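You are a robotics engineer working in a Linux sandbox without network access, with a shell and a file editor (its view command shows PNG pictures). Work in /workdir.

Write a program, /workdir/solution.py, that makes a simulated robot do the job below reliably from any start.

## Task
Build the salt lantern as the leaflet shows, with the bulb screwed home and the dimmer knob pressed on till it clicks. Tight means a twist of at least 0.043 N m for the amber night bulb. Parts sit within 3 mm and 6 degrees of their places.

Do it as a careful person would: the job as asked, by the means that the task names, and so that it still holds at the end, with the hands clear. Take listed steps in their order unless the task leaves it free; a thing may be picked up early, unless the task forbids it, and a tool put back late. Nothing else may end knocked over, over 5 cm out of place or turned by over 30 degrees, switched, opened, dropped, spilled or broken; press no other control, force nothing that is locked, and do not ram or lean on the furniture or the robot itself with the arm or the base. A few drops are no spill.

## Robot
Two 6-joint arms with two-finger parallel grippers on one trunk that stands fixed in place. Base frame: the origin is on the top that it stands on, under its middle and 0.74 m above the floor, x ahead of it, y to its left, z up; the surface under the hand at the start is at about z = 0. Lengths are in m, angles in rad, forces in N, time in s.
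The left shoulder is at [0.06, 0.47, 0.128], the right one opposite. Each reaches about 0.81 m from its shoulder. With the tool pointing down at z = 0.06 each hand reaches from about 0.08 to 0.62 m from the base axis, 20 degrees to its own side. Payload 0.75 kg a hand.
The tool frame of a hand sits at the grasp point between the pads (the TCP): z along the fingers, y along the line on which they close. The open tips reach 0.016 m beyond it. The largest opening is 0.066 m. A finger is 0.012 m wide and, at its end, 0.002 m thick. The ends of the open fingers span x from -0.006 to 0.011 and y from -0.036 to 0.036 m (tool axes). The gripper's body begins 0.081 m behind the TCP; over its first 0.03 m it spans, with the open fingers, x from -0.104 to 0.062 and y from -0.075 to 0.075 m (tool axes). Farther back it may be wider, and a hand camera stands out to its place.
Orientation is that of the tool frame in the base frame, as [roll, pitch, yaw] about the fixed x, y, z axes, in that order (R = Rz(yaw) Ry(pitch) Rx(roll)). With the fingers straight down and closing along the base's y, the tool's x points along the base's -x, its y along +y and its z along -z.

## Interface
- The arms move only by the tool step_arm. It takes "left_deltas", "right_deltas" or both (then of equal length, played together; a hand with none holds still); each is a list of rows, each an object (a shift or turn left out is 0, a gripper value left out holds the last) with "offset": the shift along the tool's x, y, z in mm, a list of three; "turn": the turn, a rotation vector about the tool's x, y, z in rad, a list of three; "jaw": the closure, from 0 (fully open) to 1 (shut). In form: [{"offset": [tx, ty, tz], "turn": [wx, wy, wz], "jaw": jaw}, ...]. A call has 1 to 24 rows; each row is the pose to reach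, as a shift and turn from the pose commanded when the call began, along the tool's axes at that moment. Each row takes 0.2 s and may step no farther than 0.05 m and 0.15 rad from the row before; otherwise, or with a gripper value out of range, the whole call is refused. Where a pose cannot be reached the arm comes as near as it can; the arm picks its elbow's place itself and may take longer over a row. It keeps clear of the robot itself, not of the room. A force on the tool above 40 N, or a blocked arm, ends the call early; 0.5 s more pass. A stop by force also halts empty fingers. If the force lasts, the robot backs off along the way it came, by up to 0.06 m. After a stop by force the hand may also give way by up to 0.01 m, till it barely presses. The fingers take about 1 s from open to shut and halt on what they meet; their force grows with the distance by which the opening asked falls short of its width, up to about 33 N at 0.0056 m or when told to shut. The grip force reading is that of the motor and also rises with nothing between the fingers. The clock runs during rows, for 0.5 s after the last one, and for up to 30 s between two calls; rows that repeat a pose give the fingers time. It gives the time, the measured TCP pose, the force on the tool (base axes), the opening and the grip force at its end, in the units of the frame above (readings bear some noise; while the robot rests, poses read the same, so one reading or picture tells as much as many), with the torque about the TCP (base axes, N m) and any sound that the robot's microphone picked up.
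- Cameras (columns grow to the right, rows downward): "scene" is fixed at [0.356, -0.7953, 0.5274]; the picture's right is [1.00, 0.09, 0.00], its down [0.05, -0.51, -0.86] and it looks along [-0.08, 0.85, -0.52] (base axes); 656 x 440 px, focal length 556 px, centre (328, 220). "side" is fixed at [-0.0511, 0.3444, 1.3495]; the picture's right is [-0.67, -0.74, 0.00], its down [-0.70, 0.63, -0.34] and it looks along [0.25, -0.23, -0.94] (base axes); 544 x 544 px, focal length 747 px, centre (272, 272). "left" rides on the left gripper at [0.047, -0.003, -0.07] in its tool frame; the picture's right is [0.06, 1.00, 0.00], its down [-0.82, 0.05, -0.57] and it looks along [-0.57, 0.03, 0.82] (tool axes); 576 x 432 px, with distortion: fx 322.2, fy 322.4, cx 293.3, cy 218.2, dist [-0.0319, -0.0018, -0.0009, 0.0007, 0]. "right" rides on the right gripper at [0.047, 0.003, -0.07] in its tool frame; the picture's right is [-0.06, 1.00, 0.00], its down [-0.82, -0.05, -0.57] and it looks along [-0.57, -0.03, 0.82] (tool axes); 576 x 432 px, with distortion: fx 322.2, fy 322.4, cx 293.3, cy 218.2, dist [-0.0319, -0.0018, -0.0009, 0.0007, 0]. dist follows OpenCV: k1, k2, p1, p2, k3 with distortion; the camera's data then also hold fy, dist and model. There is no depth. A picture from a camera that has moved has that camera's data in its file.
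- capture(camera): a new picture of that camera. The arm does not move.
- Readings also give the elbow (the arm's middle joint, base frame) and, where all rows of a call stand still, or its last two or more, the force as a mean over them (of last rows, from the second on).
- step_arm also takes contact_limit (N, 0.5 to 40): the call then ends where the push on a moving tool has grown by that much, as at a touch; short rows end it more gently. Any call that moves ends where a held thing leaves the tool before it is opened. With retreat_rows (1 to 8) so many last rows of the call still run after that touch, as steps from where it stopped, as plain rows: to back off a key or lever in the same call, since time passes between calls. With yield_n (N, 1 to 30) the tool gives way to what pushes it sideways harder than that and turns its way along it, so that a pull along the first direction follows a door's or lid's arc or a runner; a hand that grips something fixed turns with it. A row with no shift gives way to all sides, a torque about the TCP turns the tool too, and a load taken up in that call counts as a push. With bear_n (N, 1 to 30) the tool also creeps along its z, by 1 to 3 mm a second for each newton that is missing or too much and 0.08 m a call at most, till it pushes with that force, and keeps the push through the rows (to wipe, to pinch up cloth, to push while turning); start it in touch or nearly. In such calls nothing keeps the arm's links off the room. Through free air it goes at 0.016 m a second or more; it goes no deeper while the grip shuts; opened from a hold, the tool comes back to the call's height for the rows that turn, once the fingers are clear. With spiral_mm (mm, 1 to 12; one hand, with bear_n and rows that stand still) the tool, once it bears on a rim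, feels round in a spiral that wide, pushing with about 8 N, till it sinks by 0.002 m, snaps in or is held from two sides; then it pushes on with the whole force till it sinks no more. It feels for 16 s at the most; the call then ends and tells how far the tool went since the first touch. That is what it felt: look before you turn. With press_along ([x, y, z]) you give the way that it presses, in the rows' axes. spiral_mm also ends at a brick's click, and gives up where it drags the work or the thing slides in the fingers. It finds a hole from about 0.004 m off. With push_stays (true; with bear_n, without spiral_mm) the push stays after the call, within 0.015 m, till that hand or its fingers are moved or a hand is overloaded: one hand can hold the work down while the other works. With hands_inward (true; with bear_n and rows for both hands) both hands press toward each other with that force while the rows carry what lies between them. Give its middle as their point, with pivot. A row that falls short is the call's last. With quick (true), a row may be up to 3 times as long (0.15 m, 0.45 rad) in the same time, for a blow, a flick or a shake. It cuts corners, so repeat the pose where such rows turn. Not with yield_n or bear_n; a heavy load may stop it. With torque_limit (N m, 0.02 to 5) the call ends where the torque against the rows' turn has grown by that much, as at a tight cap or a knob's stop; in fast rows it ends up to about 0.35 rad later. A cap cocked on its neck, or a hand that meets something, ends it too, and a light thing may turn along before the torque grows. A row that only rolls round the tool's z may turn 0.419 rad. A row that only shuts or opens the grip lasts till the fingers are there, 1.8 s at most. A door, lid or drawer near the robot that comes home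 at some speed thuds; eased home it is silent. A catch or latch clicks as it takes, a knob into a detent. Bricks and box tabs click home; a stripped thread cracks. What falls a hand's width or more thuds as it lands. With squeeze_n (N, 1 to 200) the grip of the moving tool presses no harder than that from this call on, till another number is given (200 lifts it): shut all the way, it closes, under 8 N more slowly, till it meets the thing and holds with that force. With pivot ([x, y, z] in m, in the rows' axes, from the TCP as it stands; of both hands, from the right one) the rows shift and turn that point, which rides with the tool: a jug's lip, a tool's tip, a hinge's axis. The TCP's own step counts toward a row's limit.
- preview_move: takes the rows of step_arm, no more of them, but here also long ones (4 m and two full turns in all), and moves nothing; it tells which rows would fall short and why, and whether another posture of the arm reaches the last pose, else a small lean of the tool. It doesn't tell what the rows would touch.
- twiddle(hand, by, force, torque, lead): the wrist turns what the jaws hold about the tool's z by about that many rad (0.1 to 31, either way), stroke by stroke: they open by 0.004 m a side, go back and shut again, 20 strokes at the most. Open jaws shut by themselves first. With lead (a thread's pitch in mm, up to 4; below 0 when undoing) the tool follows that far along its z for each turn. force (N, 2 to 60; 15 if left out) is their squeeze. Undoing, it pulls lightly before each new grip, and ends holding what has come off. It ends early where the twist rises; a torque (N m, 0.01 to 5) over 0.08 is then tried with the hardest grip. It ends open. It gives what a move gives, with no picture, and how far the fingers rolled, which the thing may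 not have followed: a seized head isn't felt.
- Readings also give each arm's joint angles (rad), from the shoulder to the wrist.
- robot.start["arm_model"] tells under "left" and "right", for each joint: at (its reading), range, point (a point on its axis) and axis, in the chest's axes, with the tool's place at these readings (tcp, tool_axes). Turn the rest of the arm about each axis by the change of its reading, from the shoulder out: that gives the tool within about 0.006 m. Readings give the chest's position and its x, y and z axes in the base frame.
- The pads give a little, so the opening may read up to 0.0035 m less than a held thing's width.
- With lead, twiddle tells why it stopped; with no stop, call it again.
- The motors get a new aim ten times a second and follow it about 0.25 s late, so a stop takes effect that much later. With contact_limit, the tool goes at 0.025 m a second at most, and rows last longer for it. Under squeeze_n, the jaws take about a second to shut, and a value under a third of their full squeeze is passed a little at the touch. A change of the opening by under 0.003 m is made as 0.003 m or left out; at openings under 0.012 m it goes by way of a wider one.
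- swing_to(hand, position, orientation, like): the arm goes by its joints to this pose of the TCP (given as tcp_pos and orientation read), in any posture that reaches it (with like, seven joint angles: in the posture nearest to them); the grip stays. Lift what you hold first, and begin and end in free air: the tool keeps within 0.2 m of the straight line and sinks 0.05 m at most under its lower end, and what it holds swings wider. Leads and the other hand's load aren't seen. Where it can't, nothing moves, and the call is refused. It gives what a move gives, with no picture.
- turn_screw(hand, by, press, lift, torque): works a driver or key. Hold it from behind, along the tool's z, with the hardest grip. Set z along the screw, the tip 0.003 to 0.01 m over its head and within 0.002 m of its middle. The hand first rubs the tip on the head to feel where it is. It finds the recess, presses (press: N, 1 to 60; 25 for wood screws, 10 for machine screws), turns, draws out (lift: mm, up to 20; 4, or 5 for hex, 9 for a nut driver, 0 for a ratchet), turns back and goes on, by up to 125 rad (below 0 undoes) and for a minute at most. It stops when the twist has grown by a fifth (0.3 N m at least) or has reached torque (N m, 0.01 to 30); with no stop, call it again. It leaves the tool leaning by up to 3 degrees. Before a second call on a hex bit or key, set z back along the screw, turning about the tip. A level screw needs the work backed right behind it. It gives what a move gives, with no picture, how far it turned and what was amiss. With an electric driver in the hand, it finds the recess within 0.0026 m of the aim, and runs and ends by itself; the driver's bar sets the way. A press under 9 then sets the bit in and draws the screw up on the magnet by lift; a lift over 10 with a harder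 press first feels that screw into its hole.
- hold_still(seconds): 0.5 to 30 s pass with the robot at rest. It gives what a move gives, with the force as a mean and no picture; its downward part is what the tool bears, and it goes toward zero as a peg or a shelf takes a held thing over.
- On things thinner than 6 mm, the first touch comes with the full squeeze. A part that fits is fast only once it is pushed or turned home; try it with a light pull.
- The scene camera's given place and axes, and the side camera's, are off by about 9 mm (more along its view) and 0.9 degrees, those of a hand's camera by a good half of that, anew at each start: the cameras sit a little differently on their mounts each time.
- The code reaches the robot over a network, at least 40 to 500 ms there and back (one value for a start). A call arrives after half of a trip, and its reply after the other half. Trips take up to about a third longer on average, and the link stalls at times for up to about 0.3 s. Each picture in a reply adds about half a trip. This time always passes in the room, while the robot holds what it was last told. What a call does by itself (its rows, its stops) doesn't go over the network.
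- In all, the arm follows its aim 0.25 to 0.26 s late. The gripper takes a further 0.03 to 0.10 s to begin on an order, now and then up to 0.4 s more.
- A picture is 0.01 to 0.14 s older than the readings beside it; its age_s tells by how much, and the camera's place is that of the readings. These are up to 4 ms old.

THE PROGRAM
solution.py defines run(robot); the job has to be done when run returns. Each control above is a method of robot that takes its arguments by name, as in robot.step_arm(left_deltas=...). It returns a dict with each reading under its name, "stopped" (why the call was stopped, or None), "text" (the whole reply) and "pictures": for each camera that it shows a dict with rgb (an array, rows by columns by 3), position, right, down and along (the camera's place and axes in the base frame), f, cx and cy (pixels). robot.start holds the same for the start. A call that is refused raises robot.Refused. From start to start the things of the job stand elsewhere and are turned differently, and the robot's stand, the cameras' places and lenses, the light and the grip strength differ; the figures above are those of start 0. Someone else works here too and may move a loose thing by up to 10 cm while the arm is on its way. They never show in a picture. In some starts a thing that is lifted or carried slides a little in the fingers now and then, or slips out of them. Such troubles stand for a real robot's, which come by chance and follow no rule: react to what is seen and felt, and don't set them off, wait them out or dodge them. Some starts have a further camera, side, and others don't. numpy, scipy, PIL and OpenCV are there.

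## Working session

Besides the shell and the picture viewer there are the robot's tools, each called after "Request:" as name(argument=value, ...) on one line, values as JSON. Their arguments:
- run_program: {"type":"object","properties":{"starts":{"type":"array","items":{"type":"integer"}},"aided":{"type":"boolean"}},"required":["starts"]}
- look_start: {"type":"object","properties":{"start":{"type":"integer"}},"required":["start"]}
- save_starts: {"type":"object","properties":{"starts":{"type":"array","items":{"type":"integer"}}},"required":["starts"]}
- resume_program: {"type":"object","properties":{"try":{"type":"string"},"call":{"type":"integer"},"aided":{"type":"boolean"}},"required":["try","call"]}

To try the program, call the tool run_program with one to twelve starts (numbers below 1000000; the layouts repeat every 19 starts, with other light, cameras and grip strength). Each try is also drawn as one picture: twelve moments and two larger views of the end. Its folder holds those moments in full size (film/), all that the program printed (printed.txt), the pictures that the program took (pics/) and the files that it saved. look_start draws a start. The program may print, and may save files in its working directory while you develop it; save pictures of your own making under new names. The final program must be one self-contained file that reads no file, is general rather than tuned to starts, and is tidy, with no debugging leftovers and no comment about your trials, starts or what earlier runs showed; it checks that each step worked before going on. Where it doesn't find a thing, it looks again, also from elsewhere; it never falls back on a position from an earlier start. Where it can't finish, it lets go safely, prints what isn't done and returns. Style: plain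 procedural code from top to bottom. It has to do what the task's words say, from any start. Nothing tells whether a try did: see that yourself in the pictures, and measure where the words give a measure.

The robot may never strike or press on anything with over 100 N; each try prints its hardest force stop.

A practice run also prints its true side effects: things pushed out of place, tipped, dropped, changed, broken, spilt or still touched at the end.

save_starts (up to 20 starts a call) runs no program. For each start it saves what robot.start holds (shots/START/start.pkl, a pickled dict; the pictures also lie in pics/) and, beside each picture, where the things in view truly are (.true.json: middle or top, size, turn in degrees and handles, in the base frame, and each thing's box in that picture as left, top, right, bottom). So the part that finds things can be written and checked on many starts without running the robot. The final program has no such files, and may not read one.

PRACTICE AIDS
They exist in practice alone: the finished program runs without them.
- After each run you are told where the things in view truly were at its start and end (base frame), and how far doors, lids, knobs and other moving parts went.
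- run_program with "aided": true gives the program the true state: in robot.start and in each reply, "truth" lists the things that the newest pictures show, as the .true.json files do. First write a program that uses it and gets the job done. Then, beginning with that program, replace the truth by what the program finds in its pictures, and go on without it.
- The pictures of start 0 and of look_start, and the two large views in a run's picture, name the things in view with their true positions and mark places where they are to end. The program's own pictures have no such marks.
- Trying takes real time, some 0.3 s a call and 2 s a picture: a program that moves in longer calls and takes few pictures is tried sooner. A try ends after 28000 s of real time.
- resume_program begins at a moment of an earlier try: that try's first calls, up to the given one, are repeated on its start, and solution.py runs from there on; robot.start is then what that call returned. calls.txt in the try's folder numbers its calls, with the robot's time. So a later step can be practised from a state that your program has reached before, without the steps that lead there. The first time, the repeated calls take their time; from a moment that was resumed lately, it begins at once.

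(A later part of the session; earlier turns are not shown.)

```bash
cd /workdir && cat src/h_grip.py && cat src/i_handle.py | head -150
```

```text
# ---------------------------------------------------------------- choosing a grip

PAD = np.array([0.002, 0.0, 0.008])
TIP = np.array([0.0025, 0.0, 0.016])
DOWN = np.diag([-1.0, 1.0, -1.0])
WIDTH = {'knob': 0.026, 'reflector': 0.052, 'bulb': 0.026, 'post': 0.026, 'tile': 0.012, 'roof': 0.0515, 'dome': 0.054}
OPENING = {'knob': 0.046, 'reflector': WIDEST, 'bulb': 0.039, 'post': 0.044, 'tile': 0.024, 'roof': 0.063, 'dome': WIDEST}
WAIST = {'knob': 0.012, 'reflector': 0.0105, 'dome': 0.018, 'bulb': 0.026}
DEPTHS = ((0.0, 0.044), (0.4, 0.030), (1.0, 0.018))
ROUND = flat(0.0, 0.0, 0.0, np.arange(24) * 15 * DEG)


def grip(point, bearing, tilt):
    """The tool's pose, in a part's axes, with the pads at the point. With tilt above 0 the camera is uppermost."""
    return pose(point, spun(bearing, 2) @ DOWN @ spun(tilt * DEG, 1)) @ pose(-PAD)


def post_grip(high, k, tilt):
    """The pads lie beside the groove that they would else sink into."""
    return grip((-0.005 * (1 - k % 2), 0.005 * (k % 2), high), k * np.pi / 2, tilt)


def grips_of(kind):
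    """Pairs of a cost and a grip with which a part can be built in."""
    if kind in ('knob', 'reflector', 'dome'):
        return [((t / 25) ** 2, grip((0, 0, WAIST[kind] + abs(t) * 0.02 * MM), 0, t)) for t in range(-40, 41, 10)]
    if kind == 'bulb':
        return [(cost, pose((0, 0, high + PAD[2]), DOWN)) for cost, high in ((0.0, 0.041), (0.8, 0.045))]
    if kind == 'post':
        return [((t / 30) ** 2 + cost, post_grip(POST_HIGH - down, k, t))
                for cost, down in DEPTHS for k in range(4) for t in range(-50, 51, 10)]
    if kind == 'tile':
        return [((t / 30) ** 2 + cost, grip((0, 0, TILE_HIGH - down), side * np.pi / 2, t))
                for cost, down in DEPTHS for side in (-1, 1) for t in range(-40, 41, 10)]
    return [((t / 20) ** 2, turn(z=k * np.pi / 2) @ grip((0, 0.0473, 0.0095), side, t))
            for k in range(4) for side in (0, np.pi) for t in range(-30, 31, 10)]


def any_grips(kind):
    """Pairs of a cost and a grip with which a part can be taken up however it lies, and be handed over."""
    tilts = range(-165, 181, 15)
    if kind in LOOSE:
        heights = ((0.0, WAIST[kind]), (0.6, 0.042))[:1 + (kind == 'bulb')]
        return [(cost + 150 * out, grip((0, 0, high), 0, t) @ shift(z=-out))
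                for cost, high in heights for out in (0, 0.0035) for t in tilts]
    if kind == 'post':
        return [(abs(z - 0.04) * 15, post_grip(z, k, t))
                for z in (0.02, 0.04, 0.065, 0.095) for k in range(4) for t in tilts]
    if kind == 'tile':
        return [(0.0, grip((0, 0, TILE_HIGH / 2), side * np.pi / 2, t) @ shift(z=-out))
                for out in (0.01, 0.03) for side in (-1, 1) for t in tilts]
    return [(cost, over @ hold) for cost, hold in grips_of(kind) for over in (np.eye(4), shift(z=ROOF_HIGH) @ turn(x=np.pi))]


def fits_hand(kind, hold):
    """Whether the part keeps clear of the gripper's body and the camera in this grip."""
    solids = np.array([np.r_[s[:3], np.eye(3).ravel(), s[3:]] for s in SHAPES[kind]['solids']])
    return (depth_to(solids, apply(hold, BODY_BALLS[:, :3])) - BODY_BALLS[:, 3]).min() > 0.007


def depth_of(kind, hold):
    """How far the part reaches back between the fingers, from their tips."""
    solids = SHAPES[kind]['solids']
    rims = np.vstack([solids[:, :3] + solids[:, 3:6] * corner for corner in np.column_stack(grid_of(*[(-1, 1)] * 3))])
    return float(np.clip(0.016 - apply(inv(hold), rims)[:, 2].min(), 0.015, 0.06))


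def reach_cost(job, hand, tools, rise):
    """The strain of tool poses together with that of the same poses raised, and drawn back."""
    low, high, back = (joints_to(job, hand, poses) for poses in (tools, shift(z=rise) @ tools, tools @ shift(z=-0.06)))
    return (strain_of(low) + 0.5 * strain_of(high) + 0.3 * np.minimum(strain_of(back), 12)
            + np.where(np.abs(low - high).max(-1) > 0.3 + 8 * rise, np.inf, 0))


def cheapest_clear(job, hand, tools, costs, rise, solids, balls, limit=np.inf):
    """Of these tool poses, the cost and index of the best one that the hand can come down to without touching."""
    best = (limit, None)
    for i in np.argsort(costs):
        if costs[i] >= best[0]:
            break
        way = np.array([tools[i], shift(z=0.006) @ tools[i], shift(z=rise / 2) @ tools[i], shift(z=rise) @ tools[i],
                        tools[i] @ shift(z=-0.02), tools[i] @ shift(z=-0.04), tools[i] @ shift(z=-0.06)])
        room = clearances(job, hand, joints_to(job, hand, way), solids, balls)
        total = costs[i] + 4 * max(0, 1 - room[1:].min() / 0.009) ** 2
        if room.min() > 0 and total < best[0]:
            best = (total, i)
    return best


def fixed_obstacles(job, hand, name):
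    return obstacles(job, hand, [n for n in job['scene'] if n == name or kind_of(chain(job['scene'], n)[-1]) in HANDS])


def spins_of(kind):
    return ROUND if kind in LOOSE else ROUND[:1]


def takes_of(job, name, hand, grips):
    """The costs of the grips that fit, the grips, the part's equal turns, and the cost of reaching each at each turn."""
    kind, at = kind_of(name), world_of(job['scene'], name)
    spins = spins_of(kind)
    base, holds = (np.array(column) for column in zip(*[g for g in grips if fits_hand(kind, g[1])]))
    tools = at @ spins @ holds[:, None]
    before = tools @ np.array([[shift(z=-depth_of(kind, hold) - 0.012)] for hold in holds])
    slant = np.abs(tools[..., 2, 1])
    costs = reach_cost(job, hand, tools, 0.03) + 3 * slant
    for failed in job['failed grips']:
        costs += 3 * (np.abs(tools - failed) < (0.2, 0.2, 0.2, 0.015)).all((2, 3))
    possible = (slant < (0.75 if kind == 'tile' else 0.6)) & (tools[..., 2, 2] < -0.3)
    possible &= np.isfinite(strain_of(joints_to(job, hand, before)))
    return base, holds, spins, np.where(possible, costs, np.inf)


def plan_grip(job, name, seats, rise):
    """The cost, hand and grip that take a part from where it is to one of the seats (poses in the world's axes).
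    The grip is in the part's axes."""
    kind, at = kind_of(name), world_of(job['scene'], name)
    best = (np.inf, None, None)
    for hand in HANDS:
        solids, balls = fixed_obstacles(job, hand, name), hand_balls(OPENING[kind], WIDTH[kind])
        base, holds, spins, take_costs = takes_of(job, name, hand, grips_of(kind))
        put_costs = reach_cost(job, hand, seats @ holds[:, None], rise)
        least = base + take_costs.min(1) + put_costs.min(1)
        for g in np.argsort(least):
            if least[g] >= best[0]:
                break
            take, i = cheapest_clear(job, hand, at @ spins @ holds[g], take_costs[g], 0.03, solids, balls)
            if i is not None:
                costs = base[g] + take + put_costs[g]
                total, j = cheapest_clear(job, hand, seats @ holds[g], costs, rise, solids, balls, best[0])
                if j is not None:
                    best = (total, hand, spins[i] @ holds[g])
    return best


def final_grips(job, name, hand, seats, rise):
    """Pairs of a cost and a grip with which this hand can bring a part to one of the seats."""
    kind = kind_of(name)
    solids, balls = fixed_obstacles(job, hand, name), hand_balls(OPENING[kind], WIDTH[kind])
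    found = []
    for base, hold in grips_of(kind):
        if fits_hand(kind, hold):
            costs = base + reach_cost(job, hand, seats @ hold, rise)
            cost, j = cheapest_clear(job, hand, seats @ hold, costs, rise, solids, balls)
            if j is not None:
                found.append((cost, hold))
    return sorted(found, key=lambda pair: pair[0])[:30]


def room_between(kind, first, second):
    """How near two hands come when one takes a part, with the second grip, from the other."""
    def swept(hold, gap, backs):
        balls = hand_balls(gap)
        return np.vstack([np.c_[apply(hold @ shift(z=-back), balls[:, :3]), balls[:, 3]] for back in backs])

    gaps = []
    for staying, moving in ((first, second), (second, first)):
        a, b = swept(staying, WIDTH[kind], (0,)), swept(moving, OPENING[kind], (0, 0.012, 0.03, 0.06))
        gaps.append((np.linalg.norm(a[:, None, :3] - b[:, :3], axis=2) - a[:, 3:] - b[:, 3]).min())
    return min(gaps)


def plan_handover(job, name, giver, first, grips):
    """The cost, the giver's tool pose and the taker's grip (one of these) for passing a part on in the air."""
    kind, taker = kind_of(name), OTHER[giver]
    options = []
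    for cost, hold in grips:
        for spin in spins_of(kind)[::2]:
            room = room_between(kind, first, spin @ hold)
            if room > 0.0005:
                options.append((cost + 6 * max(0, 1 - room / 0.009) ** 2, spin @ hold))
    if not options:
        return np.inf, None, None
    x, y, z, bearing, lean, roll = grid_of((0.21, 0.28, 0.35), (-0.1, 0.0, 0.1), (0.15, 0.21, 0.28),
                                           np.arange(-4, 5) * 20 * DEG, np.arange(6) * 20 * DEG, np.arange(12) * 30 * DEG)
    bearing = bearing + np.arctan2(y - SHOULDER[taker][1], x - SHOULDER[taker][0])
    tools = pose(np.c_[x, y, z], spun(bearing, 2) @ spun(np.pi - lean, 1) @ spun(roll, 2))
    costs = 8 * z + lean ** 2 + sum(strain_of(joints_to(job, taker, tools @ shift(z=-back))) for back in (0, 0.06))
    tools, costs = tools[np.argsort(costs)[:6000]], np.sort(costs)[:6000]
    solids = fixed_obstacles(job, giver, name)
    best = (np.inf, None, None)
    for cost, hold in sorted(options, key=lambda pair: pair[0])[:8]:
        others = tools @ inv(hold) @ first
        totals = cost + costs + sum(strain_of(joints_to(job, giver, others @ shift(z=-back))) for back in (0, 0.06))
        apart = WRIST_TO_TCP * (others[:, 1, 2] - tools[:, 1, 2]) * np.sign(SHOULDER[taker][1])
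        totals[apart < 0.12] = np.inf
        for some in np.array_split(np.argsort(totals)[:600], 12):
            if totals[some[0]] >= best[0]:
                break
            for hand, poses, grasp in ((taker, tools, hold), (giver, others, first)):
                balls = np.vstack([hand_balls(OPENING[kind]), part_balls(kind, inv(grasp))])
                for back in (0, 0.045, 0.09):
                    room = clearances(job, hand, joints_to(job, hand, poses[some] @ shift(z=-back)), solids, balls)
                    totals[some[room < 0.025 - back / 10]] = np.inf
            i = some[np.argmin(totals[some])]
            if totals[i] < best[0]:
                best = (totals[i], others[i], hold)
    return best


def can_pass(kind, first, second):
    return any(first[:3, 2] @ hold[:3, 2] > -0.6 and room_between(kind, first, hold) > 0.005
               for hold in spins_of(kind)[::6] @ second)


def one_step_back(kind, grips):
    """From each hand's pairs of a cost and a grip, those from which a part can be handed over to one of them."""
    found = {}
    for hand in HANDS:
        later = grips[OTHER[hand]][:8]
        pairs = [(7 + base + next((cost for cost, then in later if can_pass(kind, hold, then)), np.inf), hold)
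                 for base, hold in any_grips(kind) if later and fits_hand(kind, hold)]
        found[hand] = sorted([pair for pair in pairs if np.isfinite(pair[0])], key=lambda pair: pair[0])
    return found


def plan_passing(job, name, starts, seats, rise):
    """The best first handover toward a grip that suits a seat, at once or after one or two more. Starts are triples of
    a cost, a hand and its grip, cheapest first. Gives the whole cost, the start's index, the giver's tool pose and
    the taker's grip."""
    grips = {hand: final_grips(job, name, hand, seats, rise) for hand in HANDS}
    best = (np.inf, 0, None, None)
    for more in range(3):
        for i, (cost, giver, first) in enumerate(starts):
            if cost + 2 + 7 * more < best[0]:
                passing, tool, hold = plan_handover(job, name, giver, first, grips[OTHER[giver]])
                if cost + passing < best[0]:
                    best = (cost + passing, i, tool, hold)
        if more == 2 or best[0] < starts[0][0] + 9 + 7 * more:
            return best
        grips = one_step_back(kind_of(name), grips)


def ways_to_take(job, name):
    """Triples of a cost, a hand and a grip with which a part can be taken up as it lies, cheapest first."""
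    kind, at = kind_of(name), world_of(job['scene'], name)
    found = []
    for hand in HANDS:
        solids, balls = fixed_obstacles(job, hand, name), hand_balls(OPENING[kind])
        base, holds, spins, costs = takes_of(job, name, hand, any_grips(kind))
        tools = at @ spins @ holds[:, None]
        costs = costs + base[:, None] + 2 * (1 + tools[..., 2, 2])
        for g in np.argsort(costs.min(1))[:40]:
            cost, i = cheapest_clear(job, hand, tools[g], costs[g], 0.03, solids, balls)
            if i is not None:
                found.append((cost, hand, spins[i] @ holds[g]))
    return sorted(found, key=lambda way: way[0])


def plan_relay(job, name, seats, rise):
    """The cost, hand and grip for taking a part up so that it can be handed on till it can be brought to a seat."""
    ways = ways_to_take(job, name)
    if not ways:
        return np.inf, None, None
    cost, i, _, _ = plan_passing(job, name, ways, seats, rise)
    return (min(cost, 40), *ways[i][1:])


def plan_seat(job, name, seats, rise):
    """The cost and index of the seat that suits the grip on a held part best; the index is None if none does."""
    hand = job['scene'][name]['parent']
    tools = shift(z=0.004) @ seats @ inv(job['scene'][name]['at'])
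    return cheapest_clear(job, hand, tools, reach_cost(job, hand, tools, rise), rise, fixed_obstacles(job, hand, name),
                          hand_balls(job[hand]['gap'], min(WIDEST, job[hand]['gap'] + 0.012)))


def seats_of(kind, k=0):
    """Where a part belongs, in the plinth's axes, in all its equal turns; and the height over that at which it first
    meets what takes it."""
    quarter = turn(z=k * np.pi / 2)
    roof = POST_HIGH - HOLE_DEEP
    return {'knob': (shift(y=SHAFT_AT) @ ROUND, SHAFT_HIGH),
            'reflector': (ROUND, SOCKET_HIGH),
            'bulb': (shift(z=SOCKET_HIGH - 0.014) @ ROUND, 0.014),
            'post': (quarter @ shift(POST_REACH, -POST_REACH, -HOLE_DEEP) @ ROUND[:1], HOLE_DEEP),
            'tile': (quarter @ shift(0.0562) @ ROUND[::12], roof),
            'roof': (shift(z=roof) @ ROUND[::6], 0.010),
            'dome': (shift(z=roof + ROOF_HIGH - 0.008) @ ROUND, 0.008)}[kind]
# ---------------------------------------------------------------- taking

SQUEEZE = {'bulb': 15}


def is_aloft(f):
    """Whether a part is being handed over."""
    return f['least'][2] > 2 * MM


def find_close(job, views, name):
    """Finds a part that is a few millimetres from where it was thought to be."""
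    f, kind = job['scene'][name], kind_of(name)
    at = world_of(job['scene'], name)
    aloft = is_aloft(f)
    steps = np.r_[0, np.arange(-10.5, 11, 1.5) if aloft else np.arange(-21, 22, 1.5)] * MM
    yaws = np.r_[0, np.arange(-40, 41, 5)] if kind == 'bulb' else np.r_[0, np.arange(-9, 10, 1.5)] * (kind not in LOOSE)
    x, y, z, yaw = grid_of(steps, steps, steps if aloft else [0.0], [0.0] if aloft or not yaws.any() else yaws * DEG)
    middle = apply(at, SHAPES[kind]['solids'][0, :3])
    poses = likely_poses(job, views, name, pose(middle) @ flat(x, y, z, yaw) @ pose(-middle) @ at, 5)
    doubt = np.maximum(f['doubt'], (f['least'] > 0) * doubt_of(2, 1, 1, 1))
    best = try_poses(job, views, name, [at, *poses], doubt, (6, 3))[0]
    if best['support'] > 0.6 and best['count'] > 25:
        f.update(at=best['at'], guess=best['at'], missing=False, support=best['support'])


def eye_up(job, name, *hands):
    """Looks at a thing, and makes sure that it is where it was or close by."""
    views = look(job, *hands)
    f = job['scene'][name]
    if f['support'] < 0.72 and f['count'] > (60 if name == 'plinth' else 11):
        find_close(job, views, name)
        demand(not f['missing'], f'the {kind_of(name)} is not where it was')
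    return views


def draw_back(job, hand, gap, distance, upward=0.0):
    """Opens the fingers and draws the hand back along them."""
    set_jaw(job, hand, min(WIDEST, gap))
    tool = true_tool(job, hand)
    slide(job, hand, pose(distance * unit(upward * UP - tool[:3, 2])) @ tool, 0.006)


def pick_up(job, name, hand, hold):
    """Takes a part with this grip (in its own axes)."""
    scene, kind = job['scene'], kind_of(name)
    back = depth_of(kind, hold) + 0.012
    job['failed grips'].append(world_of(scene, name) @ hold)
    set_jaw(job, hand, OPENING[kind])
    far, near = (joints_to(job, hand, world_of(scene, name) @ hold @ shift(z=-back - more)) for more in (0.018, 0.004))
    demand(travel(job, hand, far if np.isfinite(strain_of(far)) else near), f'there is no way to the {kind}')
    views = eye_up(job, name, hand)
    if kind == 'bulb' and not is_aloft(scene[name]):
        check_ends(job, views)
    for _ in range(2):
        slide(job, hand, world_of(scene, name) @ hold @ shift(z=-back), 0.004)
        eye_up(job, name, hand)
        target = world_of(scene, name) @ hold
        aside = np.linalg.norm(apply(inv(target), true_tool(job, hand)[:3, 3])[:2])
        if aside < 0.004:
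            break
    demand(aside < 0.01, f'the hand does not get in line with the {kind}')
    scene[name]['missing'] = scene[name]['count'] > 30 and scene[name]['support'] < 0.68
    demand(not scene[name]['missing'], f'what lies there does not look like the {kind}')
    arrived = glide(job, hand, joints_to(job, hand, np.array([target @ shift(z=-d) for d in (back - 0.008, back / 2, 0)])),
                    0.004, free=False)
    off = apply(inv(true_tool(job, hand)) @ target, PAD) - PAD
    if arrived and np.linalg.norm(off) < 0.007:
        set_jaw(job, hand, 0.0, squeeze_n=SQUEEZE.get(kind, 200))
        send(job, hand, [job[hand]['aim']] * 3)
        if abs(job[hand]['gap'] + 0.0015 - WIDTH[kind]) < 0.004:
            put(job, name, pose(off * (1, 0, 1)) @ inv(hold), 0.0, hand)
            scene[name]['width'], job['failed grips'] = job[hand]['gap'], []
            return
    draw_back(job, hand, OPENING[kind], back)
    raise Setback(f'the fingers did not get hold of the {kind}')


def lift(job, hand, rise, stride=0.006):
    return slide(job, hand, shift(z=rise) @ true_tool(job, hand), stride)


def held_at(job, name):
    f = job['scene'][name]
    return true_tool(job, f['parent']) @ f['carried']


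def hand_over(job, name, seats, rise):
    """Passes a held part to the other hand, for a grip that suits one of the seats."""
    scene, kind = job['scene'], kind_of(name)
    held = scene[name]
    giver, taker = held['parent'], OTHER[held['parent']]
    _, _, tool, hold = plan_passing(job, name, [(0.0, giver, inv(held['at']))], seats, rise)
    demand(tool is not None and park(job, taker) and travel(job, giver, joints_to(job, giver, tool)),
           f'the {kind} cannot be handed over')
    views = look(job, giver)
    if kind == 'bulb':
        check_ends(job, views)
    put(job, name, inv(scene['board']['at']) @ held_at(job, name), doubt_of(2.5, 2.5, 1.5, 0 if kind in LOOSE else 1.5))
    try:
        pick_up(job, name, taker, hold)
    except Setback:
        scene[name] = held
        raise
    draw_back(job, giver, OPENING[kind], depth_of(kind, inv(held['at'])) + 0.035)
    look(job, taker)
    park(job, giver)


# ---------------------------------------------------------------- placing
# For each kind: the depths under the rim that its foot is brought to on its way in, and the depth that proves it in.

ENTRY = {'knob': ((-2, 1, 4), 1.8), 'reflector': ((-2, 3, 8), 4), 'bulb': ((-2, 2, 6), 2.5), 'post': ((-1, 6, 10), 6.5),
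         'tile': ((-2, 3, 8), 4), 'roof': ((-2, 3, 8), 4), 'dome': ((-2, 3, 7), 4)}
ASIDES = MM * np.array([(0, 0), (0, 0), (1, 0), (-1, 0), (0, 1), (0, -1)])


def joints_for(job, name, poses):
    """The readings at which the held part has these poses, in the plinth's axes."""
    f = job['scene'][name]
    return joints_to(job, f['parent'], world_of(job['scene'], 'plinth') @ np.array(poses) @ inv(f['carried']))


def carry(job, name, poses, stride=0.0015, **options):
    return glide(job, job['scene'][name]['parent'], joints_for(job, name, poses), stride, **options)


def off_seat(job, name, seat):
    """Where the held part is, in its seat's axes."""
    return six_of(inv(world_of(job['scene'], 'plinth') @ seat) @ held_at(job, name))


def rim_of(kind):
    """Points, in a part's axes, around where it first meets what takes it."""
    half = MM * np.array({'tile': (8, 46), 'roof': (74, 74), 'reflector': (27, 27), 'dome': (27, 27)}.get(kind, (15, 15)))
    return np.array([(a * half[0], b * half[1], z) for a, b in CORNERS for z in (0.0, 0.008)])


def way_in(kind, toward, depths):
    """A part's poses, in its seat's axes, with its lowest point at these depths (mm) under the rim that takes it.
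    It leans toward the shoulder and rights itself as it sinks, which keeps every joint moving one way. A post goes in
    corner first and is drawn into that corner of its hole."""
    depths, entry = np.array(depths, float), seats_of(kind)[1]
    if kind == 'post':
        corner = np.sign(toward) * (1, 1, 0)
        lean = np.interp(depths, (-24, -1, 6, 11, 14), (20, 14, 9.5, 3, 0)) * DEG
        inside = np.interp(depths, (-1, 6, 10, 14), (4, -3, -2, 0.6)) * MM
        return np.array([pose((0.0136 - u) * corner + (entry - d * MM) * UP, rot(a * unit(np.cross(UP, corner))))
                         @ pose(-0.013 * corner) for d, a, u in zip(depths, lean, inside)])
    axis = spun(30 * DEG, 2) @ unit(np.cross(UP, toward))
```

```bash
cd /workdir && sed -n 150,330p src/i_handle.py; cat src/i_raise.py
```

```text
    axis = spun(30 * DEG, 2) @ unit(np.cross(UP, toward))
    return np.array([pose((entry - d * MM) * UP, rot((ENTRY[kind][0][-1] - d) * 0.2 * DEG * axis)) for d in depths])


def depth_in(job, name, seat):
    """How far the held part is under the rim: a post with its lowest corner, a tile and the roof with their highest."""
    kind = kind_of(name)
    half = {'post': (0.013, 0.013), 'tile': (0, 0.043), 'roof': (POST_REACH, POST_REACH)}.get(kind, (0, 0))
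    heights = apply(nudge(off_seat(job, name, seat)), np.c_[np.array(CORNERS) * half, np.zeros(4)])[:, 2]
    return seats_of(kind)[1] - (heights.min() if kind == 'post' else heights.max())


def choose_lean(job, name, seat):
    """The way, in the seat's axes, that the part is best leant on its way in."""
    hand, kind = job['scene'][name]['parent'], kind_of(name)
    toward = unit(apply(inv(world_of(job['scene'], 'plinth') @ seat), SHOULDER[hand]) * (1, 1, 0))
    solids, balls = fixed_obstacles(job, hand, name), hand_balls(job[hand]['gap'])
    options = []
    for angle in (0, 45, -45, 90, -90, 135, -135, 180):
        q = joints_for(job, name, seat @ way_in(kind, spun(angle * DEG, 2) @ toward, (-20, -8, 3, ENTRY[kind][0][-1])))
        room = clearances(job, hand, q, solids, balls).min()
        options.append((min(strain_of(q).max(), 50) + abs(angle) / 60 + 4 * max(0, 1 - room / 0.009) ** 2, angle))
    return spun(min(options)[1] * DEG, 2) @ toward


def watch(job, name, seat, toward):
    """Brings the free hand's camera to see the seat's rim from across the working hand's line of sight, and from
    outside that hand's way in and out."""
    scene, kind = job['scene'], kind_of(name)
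    hand, entry = scene[name]['parent'], seats_of(kind)[1]
    spots = apply(world_of(scene, 'plinth') @ seat @ shift(z=entry + MM), rim_of(kind))
    way = joints_for(job, name, [*seat @ way_in(kind, toward, (-1, 8)), seat @ shift(z=entry / 3), seat])
    home = true_tool(job, hand, way[-1])
    way = [*way, joints_to(job, hand, pose(0.06 * unit(UP - home[:3, 2])) @ home)]
    sight = spots.mean(0) - world_of(scene, hand + ' eye')[:3, 3]
    angles = np.array((30, 45, 60, 120, 135, 150) if kind == 'tile' else (30, 50, 70, 90, 110, 130, 150))
    avoid = job['watched from'].setdefault(name, [])
    go_to_look(job, OTHER[hand], spots, (0.20, 0.24, 0.29, 0.34), np.array([30, 38, 22, 48]) * DEG,
               np.arctan2(sight[1], sight[0]) + np.r_[angles, -angles] * DEG, avoid, way)
    avoid.append(world_of(scene, OTHER[hand] + ' eye')[:3, 3])


def on_posts(job, kind, seat):
    """A tile's or the roof's seat, moved to where the tops of its posts really are."""
    if kind not in ('tile', 'roof'):
        return seat
    posts = [(seats_of('post', k)[0][0], job['scene'][job['built']['post', k]]['at']) for k in range(4)]
    tops = np.array([[apply(at, POST_HIGH * UP)[:2] @ (1, 1j) for at in pair] for pair in posts])
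    meant, real = tops[np.abs(tops[:, 0] - seat[:2, 3] @ (1, 1j)) < 0.08].T
    yaw = np.angle(((real - real.mean()) * (meant - meant.mean()).conj()).sum())
    return flat(real.mean().real, real.mean().imag, 0.0, yaw) @ shift(-meant.mean().real, -meant.mean().imag) @ seat


def enter(job, name, seat, toward, aside):
    """Tries once to bring the held part's foot into its seat; tells whether it went in."""
    f, kind = job['scene'][name], kind_of(name)
    hand, (depths, enough) = f['parent'], ENTRY[kind]
    for _ in range(3):
        hover = on_posts(job, kind, seat) @ shift(*aside) @ way_in(kind, toward, (-20, -8))
        carry(job, name, hover[:1], 0.006)
        carry(job, name, hover[1:])
        eye_up(job, 'plinth', hand, OTHER[hand])
        demand(not f['missing'], f'the {kind} is not seen in the hand')
        goal = on_posts(job, kind, seat) @ shift(*aside)
        off = off_seat(job, name, goal @ way_in(kind, toward, [-8])[0])
        is_over = np.linalg.norm(off[:2]) < (0.004 if kind == 'post' else 0.002)
        if is_over and abs(off[2]) < 0.005 and np.linalg.norm(off[3:]) < 2.5 * DEG:
            break
    demand(np.linalg.norm(off[:3]) < 0.008, f'the {kind} cannot be brought over its place')
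    carry(job, name, goal @ way_in(kind, toward, depths), free=False, rest=2)
    look(job, hand, OTHER[hand])
    return not f['missing'] and depth_in(job, name, seat) > enough * MM


def lower(job, name, seat):
    """Lowers the entered part, upright, on to its seat; tells whether it got there."""
    start = off_seat(job, name, seat)[2]
    if start > 0.016:
        heights = np.linspace(start, 0.008, int(start / 0.02) + 2)[1:]
        if not carry(job, name, [seat @ shift(z=z) for z in heights], 0.003, free=False, contact_limit=16):
            return False
    return carry(job, name, [seat @ shift(z=-0.001)], 0.002, free=False, rest=2)


def draw_out(job, name, seat):
    """Lifts the held part clear of the rim; from deep down it first goes up the seat's own line, so as not to bind."""
    hand, entry = job['scene'][name]['parent'], seats_of(kind_of(name))[1]
    height = off_seat(job, name, seat)[2]
    if height < entry - 0.02:
        carry(job, name, [seat @ shift(z=z) for z in np.linspace(height, entry - 0.01, 5)], 0.003, free=False)
    lift(job, hand, max(0, entry - off_seat(job, name, seat)[2]) + 0.012, 0.003)
    if job[hand]['lost']:
        lift(job, hand, 0.02)
        renew_aim(job, hand)


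def missed_parts(job):
    """The built-in posts, tiles and roof that the last picture of their place did not show."""
    return [name for name in job['built'].values() if kind_of(name) in BOXES and job['scene'][name]['missing']]


def insert(job, name, seat):
    """Brings the held part into its seat, and keeps hold of it."""
    scene, kind = job['scene'], kind_of(name)
    hand, entry = scene[name]['parent'], seats_of(kind)[1]
    toward = choose_lean(job, name, seat)
    park(job, OTHER[hand])
    demand(travel(job, hand, joints_for(job, name, seat @ way_in(kind, toward, [-22]))[0]),
           f'there is no way to carry the {kind}')
    watch(job, name, seat, toward)
    for aside in ASIDES:
        if enter(job, name, seat, toward, aside):
            if kind == 'bulb':
                carry(job, name, [seat @ shift(z=entry - 0.008)], free=False)
                return
            if lower(job, name, on_posts(job, kind, seat)) or (kind == 'knob' and job['clicked']):
                look(job, hand, OTHER[hand])
                if off_seat(job, name, seat)[2] < (0.015 if kind == 'tile' else 0.005):
                    return
        draw_out(job, name, on_posts(job, kind, seat))
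        look(job, hand, OTHER[hand])
        demand(not missed_parts(job), 'a part that was built in is not seen in its place')
        demand(plan_seat(job, name, world_of(scene, 'plinth') @ seat[None], entry + 0.012)[1] is not None,
               f'the {kind} has swung in the fingers')
    raise Setback(f'the {kind} does not go in')


def let_go(job, name, at, parent='plinth'):
    """Leaves the held part at this pose."""
    f, kind = job['scene'][name], kind_of(name)
    put(job, name, at, doubt_of(1, 2, 1, 0 if kind in LOOSE else 1), parent, doubt_of(0.4, 0.4, 0.3, 0.3))
    draw_back(job, f['parent'], WIDTH[kind] + 0.014, depth_of(kind, inv(f['at'])) + 0.015, 1.0)


def unbuild(job, name):
    """Takes a part for loose again, where it is."""
    scene = job['scene']
    job['built'] = {seat: other for seat, other in job['built'].items() if other != name}
    job['clicked'] &= name != 'knob'
    missing = scene[name]['missing']
    put(job, name, inv(scene['board']['at']) @ world_of(scene, name), doubt_of(2, 2, 2, 0 if name in LOOSE else 2),
        least=doubt_of(2, 1, 2, 0 if name in LOOSE else 2))
    scene[name]['missing'] = missing


def free_places(job, hand, reach):
    """Level places on the mat and the table with this much room round them."""
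    solids = obstacles(job, hand)
    solids = solids[solids[:, 2] + solids[:, 14] > 0.01]
    points = np.column_stack(grid_of(np.arange(-0.26, 0.12, 0.025), np.arange(-0.38, 0.39, 0.025), [0.0]))
    places = []
    for point in on_board(job, *points):
        level, inside = level_at(job, point)
        if reach < abs(inside) < 0.5 and depth_to(solids, point[None] + 0.015 * UP)[0] > reach + 0.05:
            places.append(point + level * UP)
    return np.reshape(places, (-1, 3))


def set_aside(job, name):
    """Puts the held part down on a free place, if possible the right way up."""
    scene, kind = job['scene'], kind_of(name)
    hand = scene[name]['parent']
    places = free_places(job, hand, {'post': 0.03, 'tile': 0.05, 'roof': 0.09}.get(kind, 0.025))
    rests = np.array([spin @ rest @ roll for rest in RESTS[kind] for spin in ROUND[::2]
                      for roll in (spins_of(kind)[::3] if abs(rest[2, 2]) < 0.5 else ROUND[:1])])
    poses = (pose(places)[:, None] @ rests).reshape(-1, 4, 4)
    tools = shift(z=0.003) @ poses @ inv(scene[name]['at'])
    costs = (reach_cost(job, hand, tools, 0.03) + 6 * np.abs(poses[:, 2, 2] - RESTS[kind][0][2, 2])
             + 20 * np.linalg.norm(poses[:, :2, 3] - (0.27, 0.25 * np.sign(SHOULDER[hand][1])), axis=1)
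             + 3 * (1 + tools[:, 2, 2]))
    costs[np.argsort(costs)[600:]] = np.inf
    _, i = cheapest_clear(job, hand, tools, costs, 0.03, fixed_obstacles(job, hand, name), hand_balls(OPENING[kind]))
    demand(i is not None and park(job, OTHER[hand]) and travel(job, hand, joints_to(job, hand, shift(z=0.03) @ tools[i])),
           f'there is no place to put the {kind} down')
    look(job, hand)
    down = inv(world_of(scene, 'plinth')) @ np.array([shift(z=z) @ poses[i] for z in (0.008, -0.001)])
    carry(job, name, down, 0.003, free=False, rest=2)
    let_go(job, name, inv(scene['board']['at']) @ poses[i], 'board')
    unbuild(job, name)
# ---------------------------------------------------------------- raising a tile that lies flat
# The jaws cannot span it. It is shoved against a side of the mat, a rack or the plinth, tipped up there with one
# finger, let sink back on to the other and gripped. An edge's axes: origin in its middle, x across the tile, z up.

TILE_EDGES = ((pose((0, 0, TILE_HIGH), [(0, 0, 1), (0, 1, 0), (-1, 0, 0)]), TILE_HIGH),
              (pose((0, 0.045, TILE_HIGH / 2), [(0, 0, 1), (-1, 0, 0), (0, -1, 0)]), 0.090))
SHOVING_GAP, TIPPING_GAP, CATCHING_GAP = 0.050, 0.022, 0.038
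TIPPING_PUSH = 10
EASY_REACH = np.array([0.17, 0.2, 0.0])


def edges_of(at):
    """For each edge of a lying tile: its pose, the way across the tile, and the tile's pose in its axes."""
    at = at @ turn(z=np.pi * (at[2, 0] < 0))
    return [(each @ side, across, inv(side)) for each in (at, at @ TILE_OVER) for side, across in TILE_EDGES]


def levelled(side):
    return flat(*side[:3, 3], yaw_of(side))


def poke(gap, roll, lean, tilt=0.0):
    """The tool's pose, in an edge's level axes, with the foremost side of its fingertips on the edge."""
    axes = DOWN @ spun(roll, 2)
    return pose(axes=spun(-lean, 1) @ axes @ spun(tilt, 1)) @ pose(-TIP - axes[0] * (0.005, gap / 2 + 0.002, 0))


def coming_in(side, hold):
    return [levelled(side) @ shift(-0.008, 0, z) @ hold for z in (0.04, 0.015, 0)]


def tipping(side, across, roll, tilt):
    """An edge's poses while the tile is tipped up about the opposite one, and the tool's; the last are the grip's."""
    pivot = levelled(side @ shift(across))
    angles = *np.linspace(np.arcsin(-side[2, 0]), 75 * DEG, 9), 72 * DEG
    sides = [pivot @ turn(y=angle) @ shift(-across) for angle in angles]
    tools = [levelled(each) @ poke(TIPPING_GAP, roll, lean, tilt) for each, lean in zip(sides, np.linspace(8, 57, 9) * DEG)]
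    return sides, tools + [sides[-1] @ shift(0.026) @ poke(-0.004, roll, np.pi / 2, tilt)]


def way_cost(job, hand, tools, gap, solids):
    """The strain of going through these tool poses; infinite if the hand would come too near the solids."""
    q, balls = joints_to(job, hand, np.array(tools)), hand_balls(gap)
    balls[:, 3] += np.clip(0.08 * (TIP[2] - balls[:, 2]) - 0.003, -0.003, 0.005)
    is_smooth = np.isfinite(strain_of(q).max()) and np.abs(np.diff(q, axis=0)).max() < 1.2
    return strain_of(q).max() if is_smooth and clearances(job, hand, q, solids, balls).min() > 0 else np.inf


def plan_tipping(job, side, across, solids):
    """The cost, hand, roll and tilt for tipping a tile up by this edge."""
    options = []
    for roll, tilt in zip(*grid_of((np.pi / 2, -np.pi / 2), np.arange(-40, 41, 20) * DEG)):
        tools = coming_in(side, poke(TIPPING_GAP, roll, 8 * DEG, tilt)) + tipping(side, across, roll, tilt)[1]
        options += [(way_cost(job, hand, tools, TIPPING_GAP, solids) + 6 * tilt ** 2, hand, roll, tilt) for hand in HANDS]
    return min(options)


def plan_shove(job, side, goal, solids):
    """The cost, hand, roll and lean for shoving an edge to the goal with both fingertips."""
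    options = []
    for roll, lean in zip(*grid_of((0, np.pi), np.array([-10, 5, 25, 45]) * DEG)):
        hold = poke(SHOVING_GAP, roll, lean)
        tools = coming_in(side, hold) + [levelled(blend(side, goal, part)) @ hold for part in np.linspace(0, 1, 6)]
        extra = 2 + 15 * np.linalg.norm((goal - side)[:3, 3]) + 2 * (lean - 0.3) ** 2
        options += [(way_cost(job, hand, tools, SHOVING_GAP, solids) + extra, hand, roll, lean) for hand in HANDS]
    return min(options)


def runs_of(side, across, solids):
    """How far five points of the opposite edge can go level before they meet one of the solids. Its corners may graze."""
    steps = np.arange(0, 0.24, 0.002)
    points = apply(side, [(across, y * MM, z * MM) for y in (-36, -10, 0, 10, 36) for z in (-3, 3)])
    points = points[:, None] + np.outer(steps, levelled(side)[:3, 0])
    met = depth_to(solids, points.reshape(-1, 3)).reshape(5, 2, -1).min(1) < 0.0005
    return np.where(met.any(1), steps[met.argmax(1)], np.inf)


def squared(side, across, to):
    """An edge's pose when the tile has been turned about its middle till it is square to this pose."""
    middle = pose(apply(side, (across / 2, 0, 0)))
    return middle @ turn(z=wrap(yaw_of(to) - yaw_of(side), np.pi / 2)) @ inv(middle) @ side


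def berth_of(job, side, across, solids):
    """Where an edge is when the tile has been shoved square against a side of the board or the plinth; or None."""
    for wall in ('board', 'plinth'):
        square = squared(side, across, world_of(job['scene'], wall))
        runs = runs_of(square, across, obstacles(job, None, [name for name in job['scene'] if name != wall]))[1:4]
        if runs.max() < min(1, runs_of(square, across, solids).min() + 0.005):
            return pose(runs[1] * levelled(square)[:3, 0]) @ square
    return None


def is_berthed(side, berth):
    return (berth is not None and np.linalg.norm((berth - side)[:3, 3]) < 0.009
            and berth[:3, 0] @ side[:3, 0] > np.cos(7 * DEG))


def plan_raising(job, name):
    """The cost of bringing a tile to where it can be tipped up, with two shoves at most; the number of the edge to push
    first, and its goal. Where there is no such way, any shove is better than none."""
    at, solids = world_of(job['scene'], name), fixed_obstacles(job, None, name)
    rim = np.column_stack(grid_of([0.0], np.linspace(-0.045, 0.045, 7), np.linspace(0, TILE_HIGH, 7)))

    def finish(side, across):
        berth = berth_of(job, side, across, solids)
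        cost = np.inf if berth is None else plan_tipping(job, berth, across, solids)[0]
        if np.isfinite(cost) and not is_berthed(side, berth):
            cost += plan_shove(job, side, berth, solids)[0]
        return cost, berth

    plans = [(*finish(side, across), k) for k, (side, across, _) in enumerate(edges_of(at))]
    for k, (side, across, tile) in enumerate(edges_of(at)):
        for start in (side, squared(side, across, job['scene']['board']['at'])):
            for distance in np.arange(0.02, min(0.2, runs_of(start, across, solids).min() - 0.004), 0.025):
                goal = pose(distance * levelled(start)[:3, 0]) @ start
                cost = plan_shove(job, side, goal, solids)[0]
                if cost >= min(plan[0] for plan in plans):
                    break
                sunk = shift(z=min(0, 0.007 - depth_to(solids, apply(goal @ tile, rim)).min())) @ goal @ tile
                fallback = 40 + 100 * np.linalg.norm(apply(sunk, rim).mean(0) - EASY_REACH) + 5 * job['dice'].random()
                plans.append((cost + min(fallback, *[finish(*each[:2])[0] for each in edges_of(sunk)]), goal, k))
    cost, goal, k = min(plans, key=lambda plan: plan[0])
    return cost, k, goal


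def come_to_edge(job, name, k, hand, gap, hold):
    """Brings the fingertips down beside an edge of a lying tile, and gives what edges_of tells of it."""
    def way():
        return joints_to(job, hand, np.array(coming_in(edges_of(world_of(job['scene'], name))[k][0], hold)))

    park(job, OTHER[hand])
    set_jaw(job, hand, gap)
    demand(travel(job, hand, way()[0]), 'there is no way to the tile')
    for step in (1, 2):
        eye_up(job, name, hand)
        demand(glide(job, hand, way()[step:step + 1], 0.003, free=False), 'the fingers do not get beside the tile')
    return edges_of(world_of(job['scene'], name))[k]


def shove(job, name, k, goal):
    scene = job['scene']
    _, hand, roll, lean = plan_shove(job, edges_of(world_of(scene, name))[k][0], goal, fixed_obstacles(job, None, name))
    hold = poke(SHOVING_GAP, roll, lean)
    side, _, tile = come_to_edge(job, name, k, hand, SHOVING_GAP, hold)
    tools = np.array([levelled(blend(side, goal @ shift(0.002), part)) @ hold for part in np.linspace(0, 1, 8)])
    glide(job, hand, joints_to(job, hand, tools), 0.004, free=False)
    forget(job, name)
    job['last seen'][name] = goal @ tile @ shift(z=TILE_HIGH / 2)
    slide(job, hand, pose(0.04 * UP - 0.012 * goal[:3, 0]) @ true_tool(job, hand), 0.006)


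def tip_up(job, name, k):
    """Tips a berthed tile up, pushing it along itself all the while, and takes it."""
    solids = fixed_obstacles(job, None, name)
    side, across, _ = edges_of(world_of(job['scene'], name))[k]
    _, hand, roll, tilt = plan_tipping(job, berth_of(job, side, across, solids), across, solids)
    side, across, tile = come_to_edge(job, name, k, hand, TIPPING_GAP, poke(TIPPING_GAP, roll, 8 * DEG, tilt))
    berth = berth_of(job, side, across, solids)
    demand(is_berthed(side, berth), 'the tile has no backing')
    sides, tools = tipping(berth, across, roll, tilt)
    goals = joints_to(job, hand, np.array(tools))
    pressed = [q + TIPPING_PUSH * each[:3, 0] @ slopes_of(lambda q: apply(true_tool(job, hand, q), TIP), q) / STIFFNESS
               for q, each in zip(goals[:-1], sides)]
    forget(job, name)
    if glide(job, hand, [goals[0], *pressed, goals[-2]], 0.004, free=False):
        set_jaw(job, hand, CATCHING_GAP)
        slide(job, hand, tools[-1], 0.004, free=False)
        set_jaw(job, hand, 0.0, squeeze_n=200)
        send(job, hand, [job[hand]['aim']] * 3)
    if abs(job[hand]['gap'] + 0.0015 - WIDTH['tile']) > 0.004:
        draw_back(job, hand, CATCHING_GAP, 0.04, 1.0)
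        raise Setback('the tile did not tip up')
    put(job, name, inv(tools[-1]) @ sides[-1] @ tile, 0.0, hand)
    job['scene'][name]['width'] = job[hand]['gap']
    return hand


def raise_tile(job, name):
    """Takes up a tile that lies too flat for the jaws; gives the hand that holds it."""
    for _ in range(6):
        cost, k, goal = plan_raising(job, name)
        if not np.isfinite(cost):
            break
        if is_berthed(edges_of(world_of(job['scene'], name))[k][0], goal):
            return tip_up(job, name, k)
        shove(job, name, k, goal)
        demand(find_fallen(job, name, job['last seen'][name][:3, 3]), 'the tile is not to be found')
        demand(not ways_to_take(job, name), 'the tile lies otherwise than expected')
    forget(job, name)
    raise Setback('the tile seems to lie where the hands cannot take it')
```

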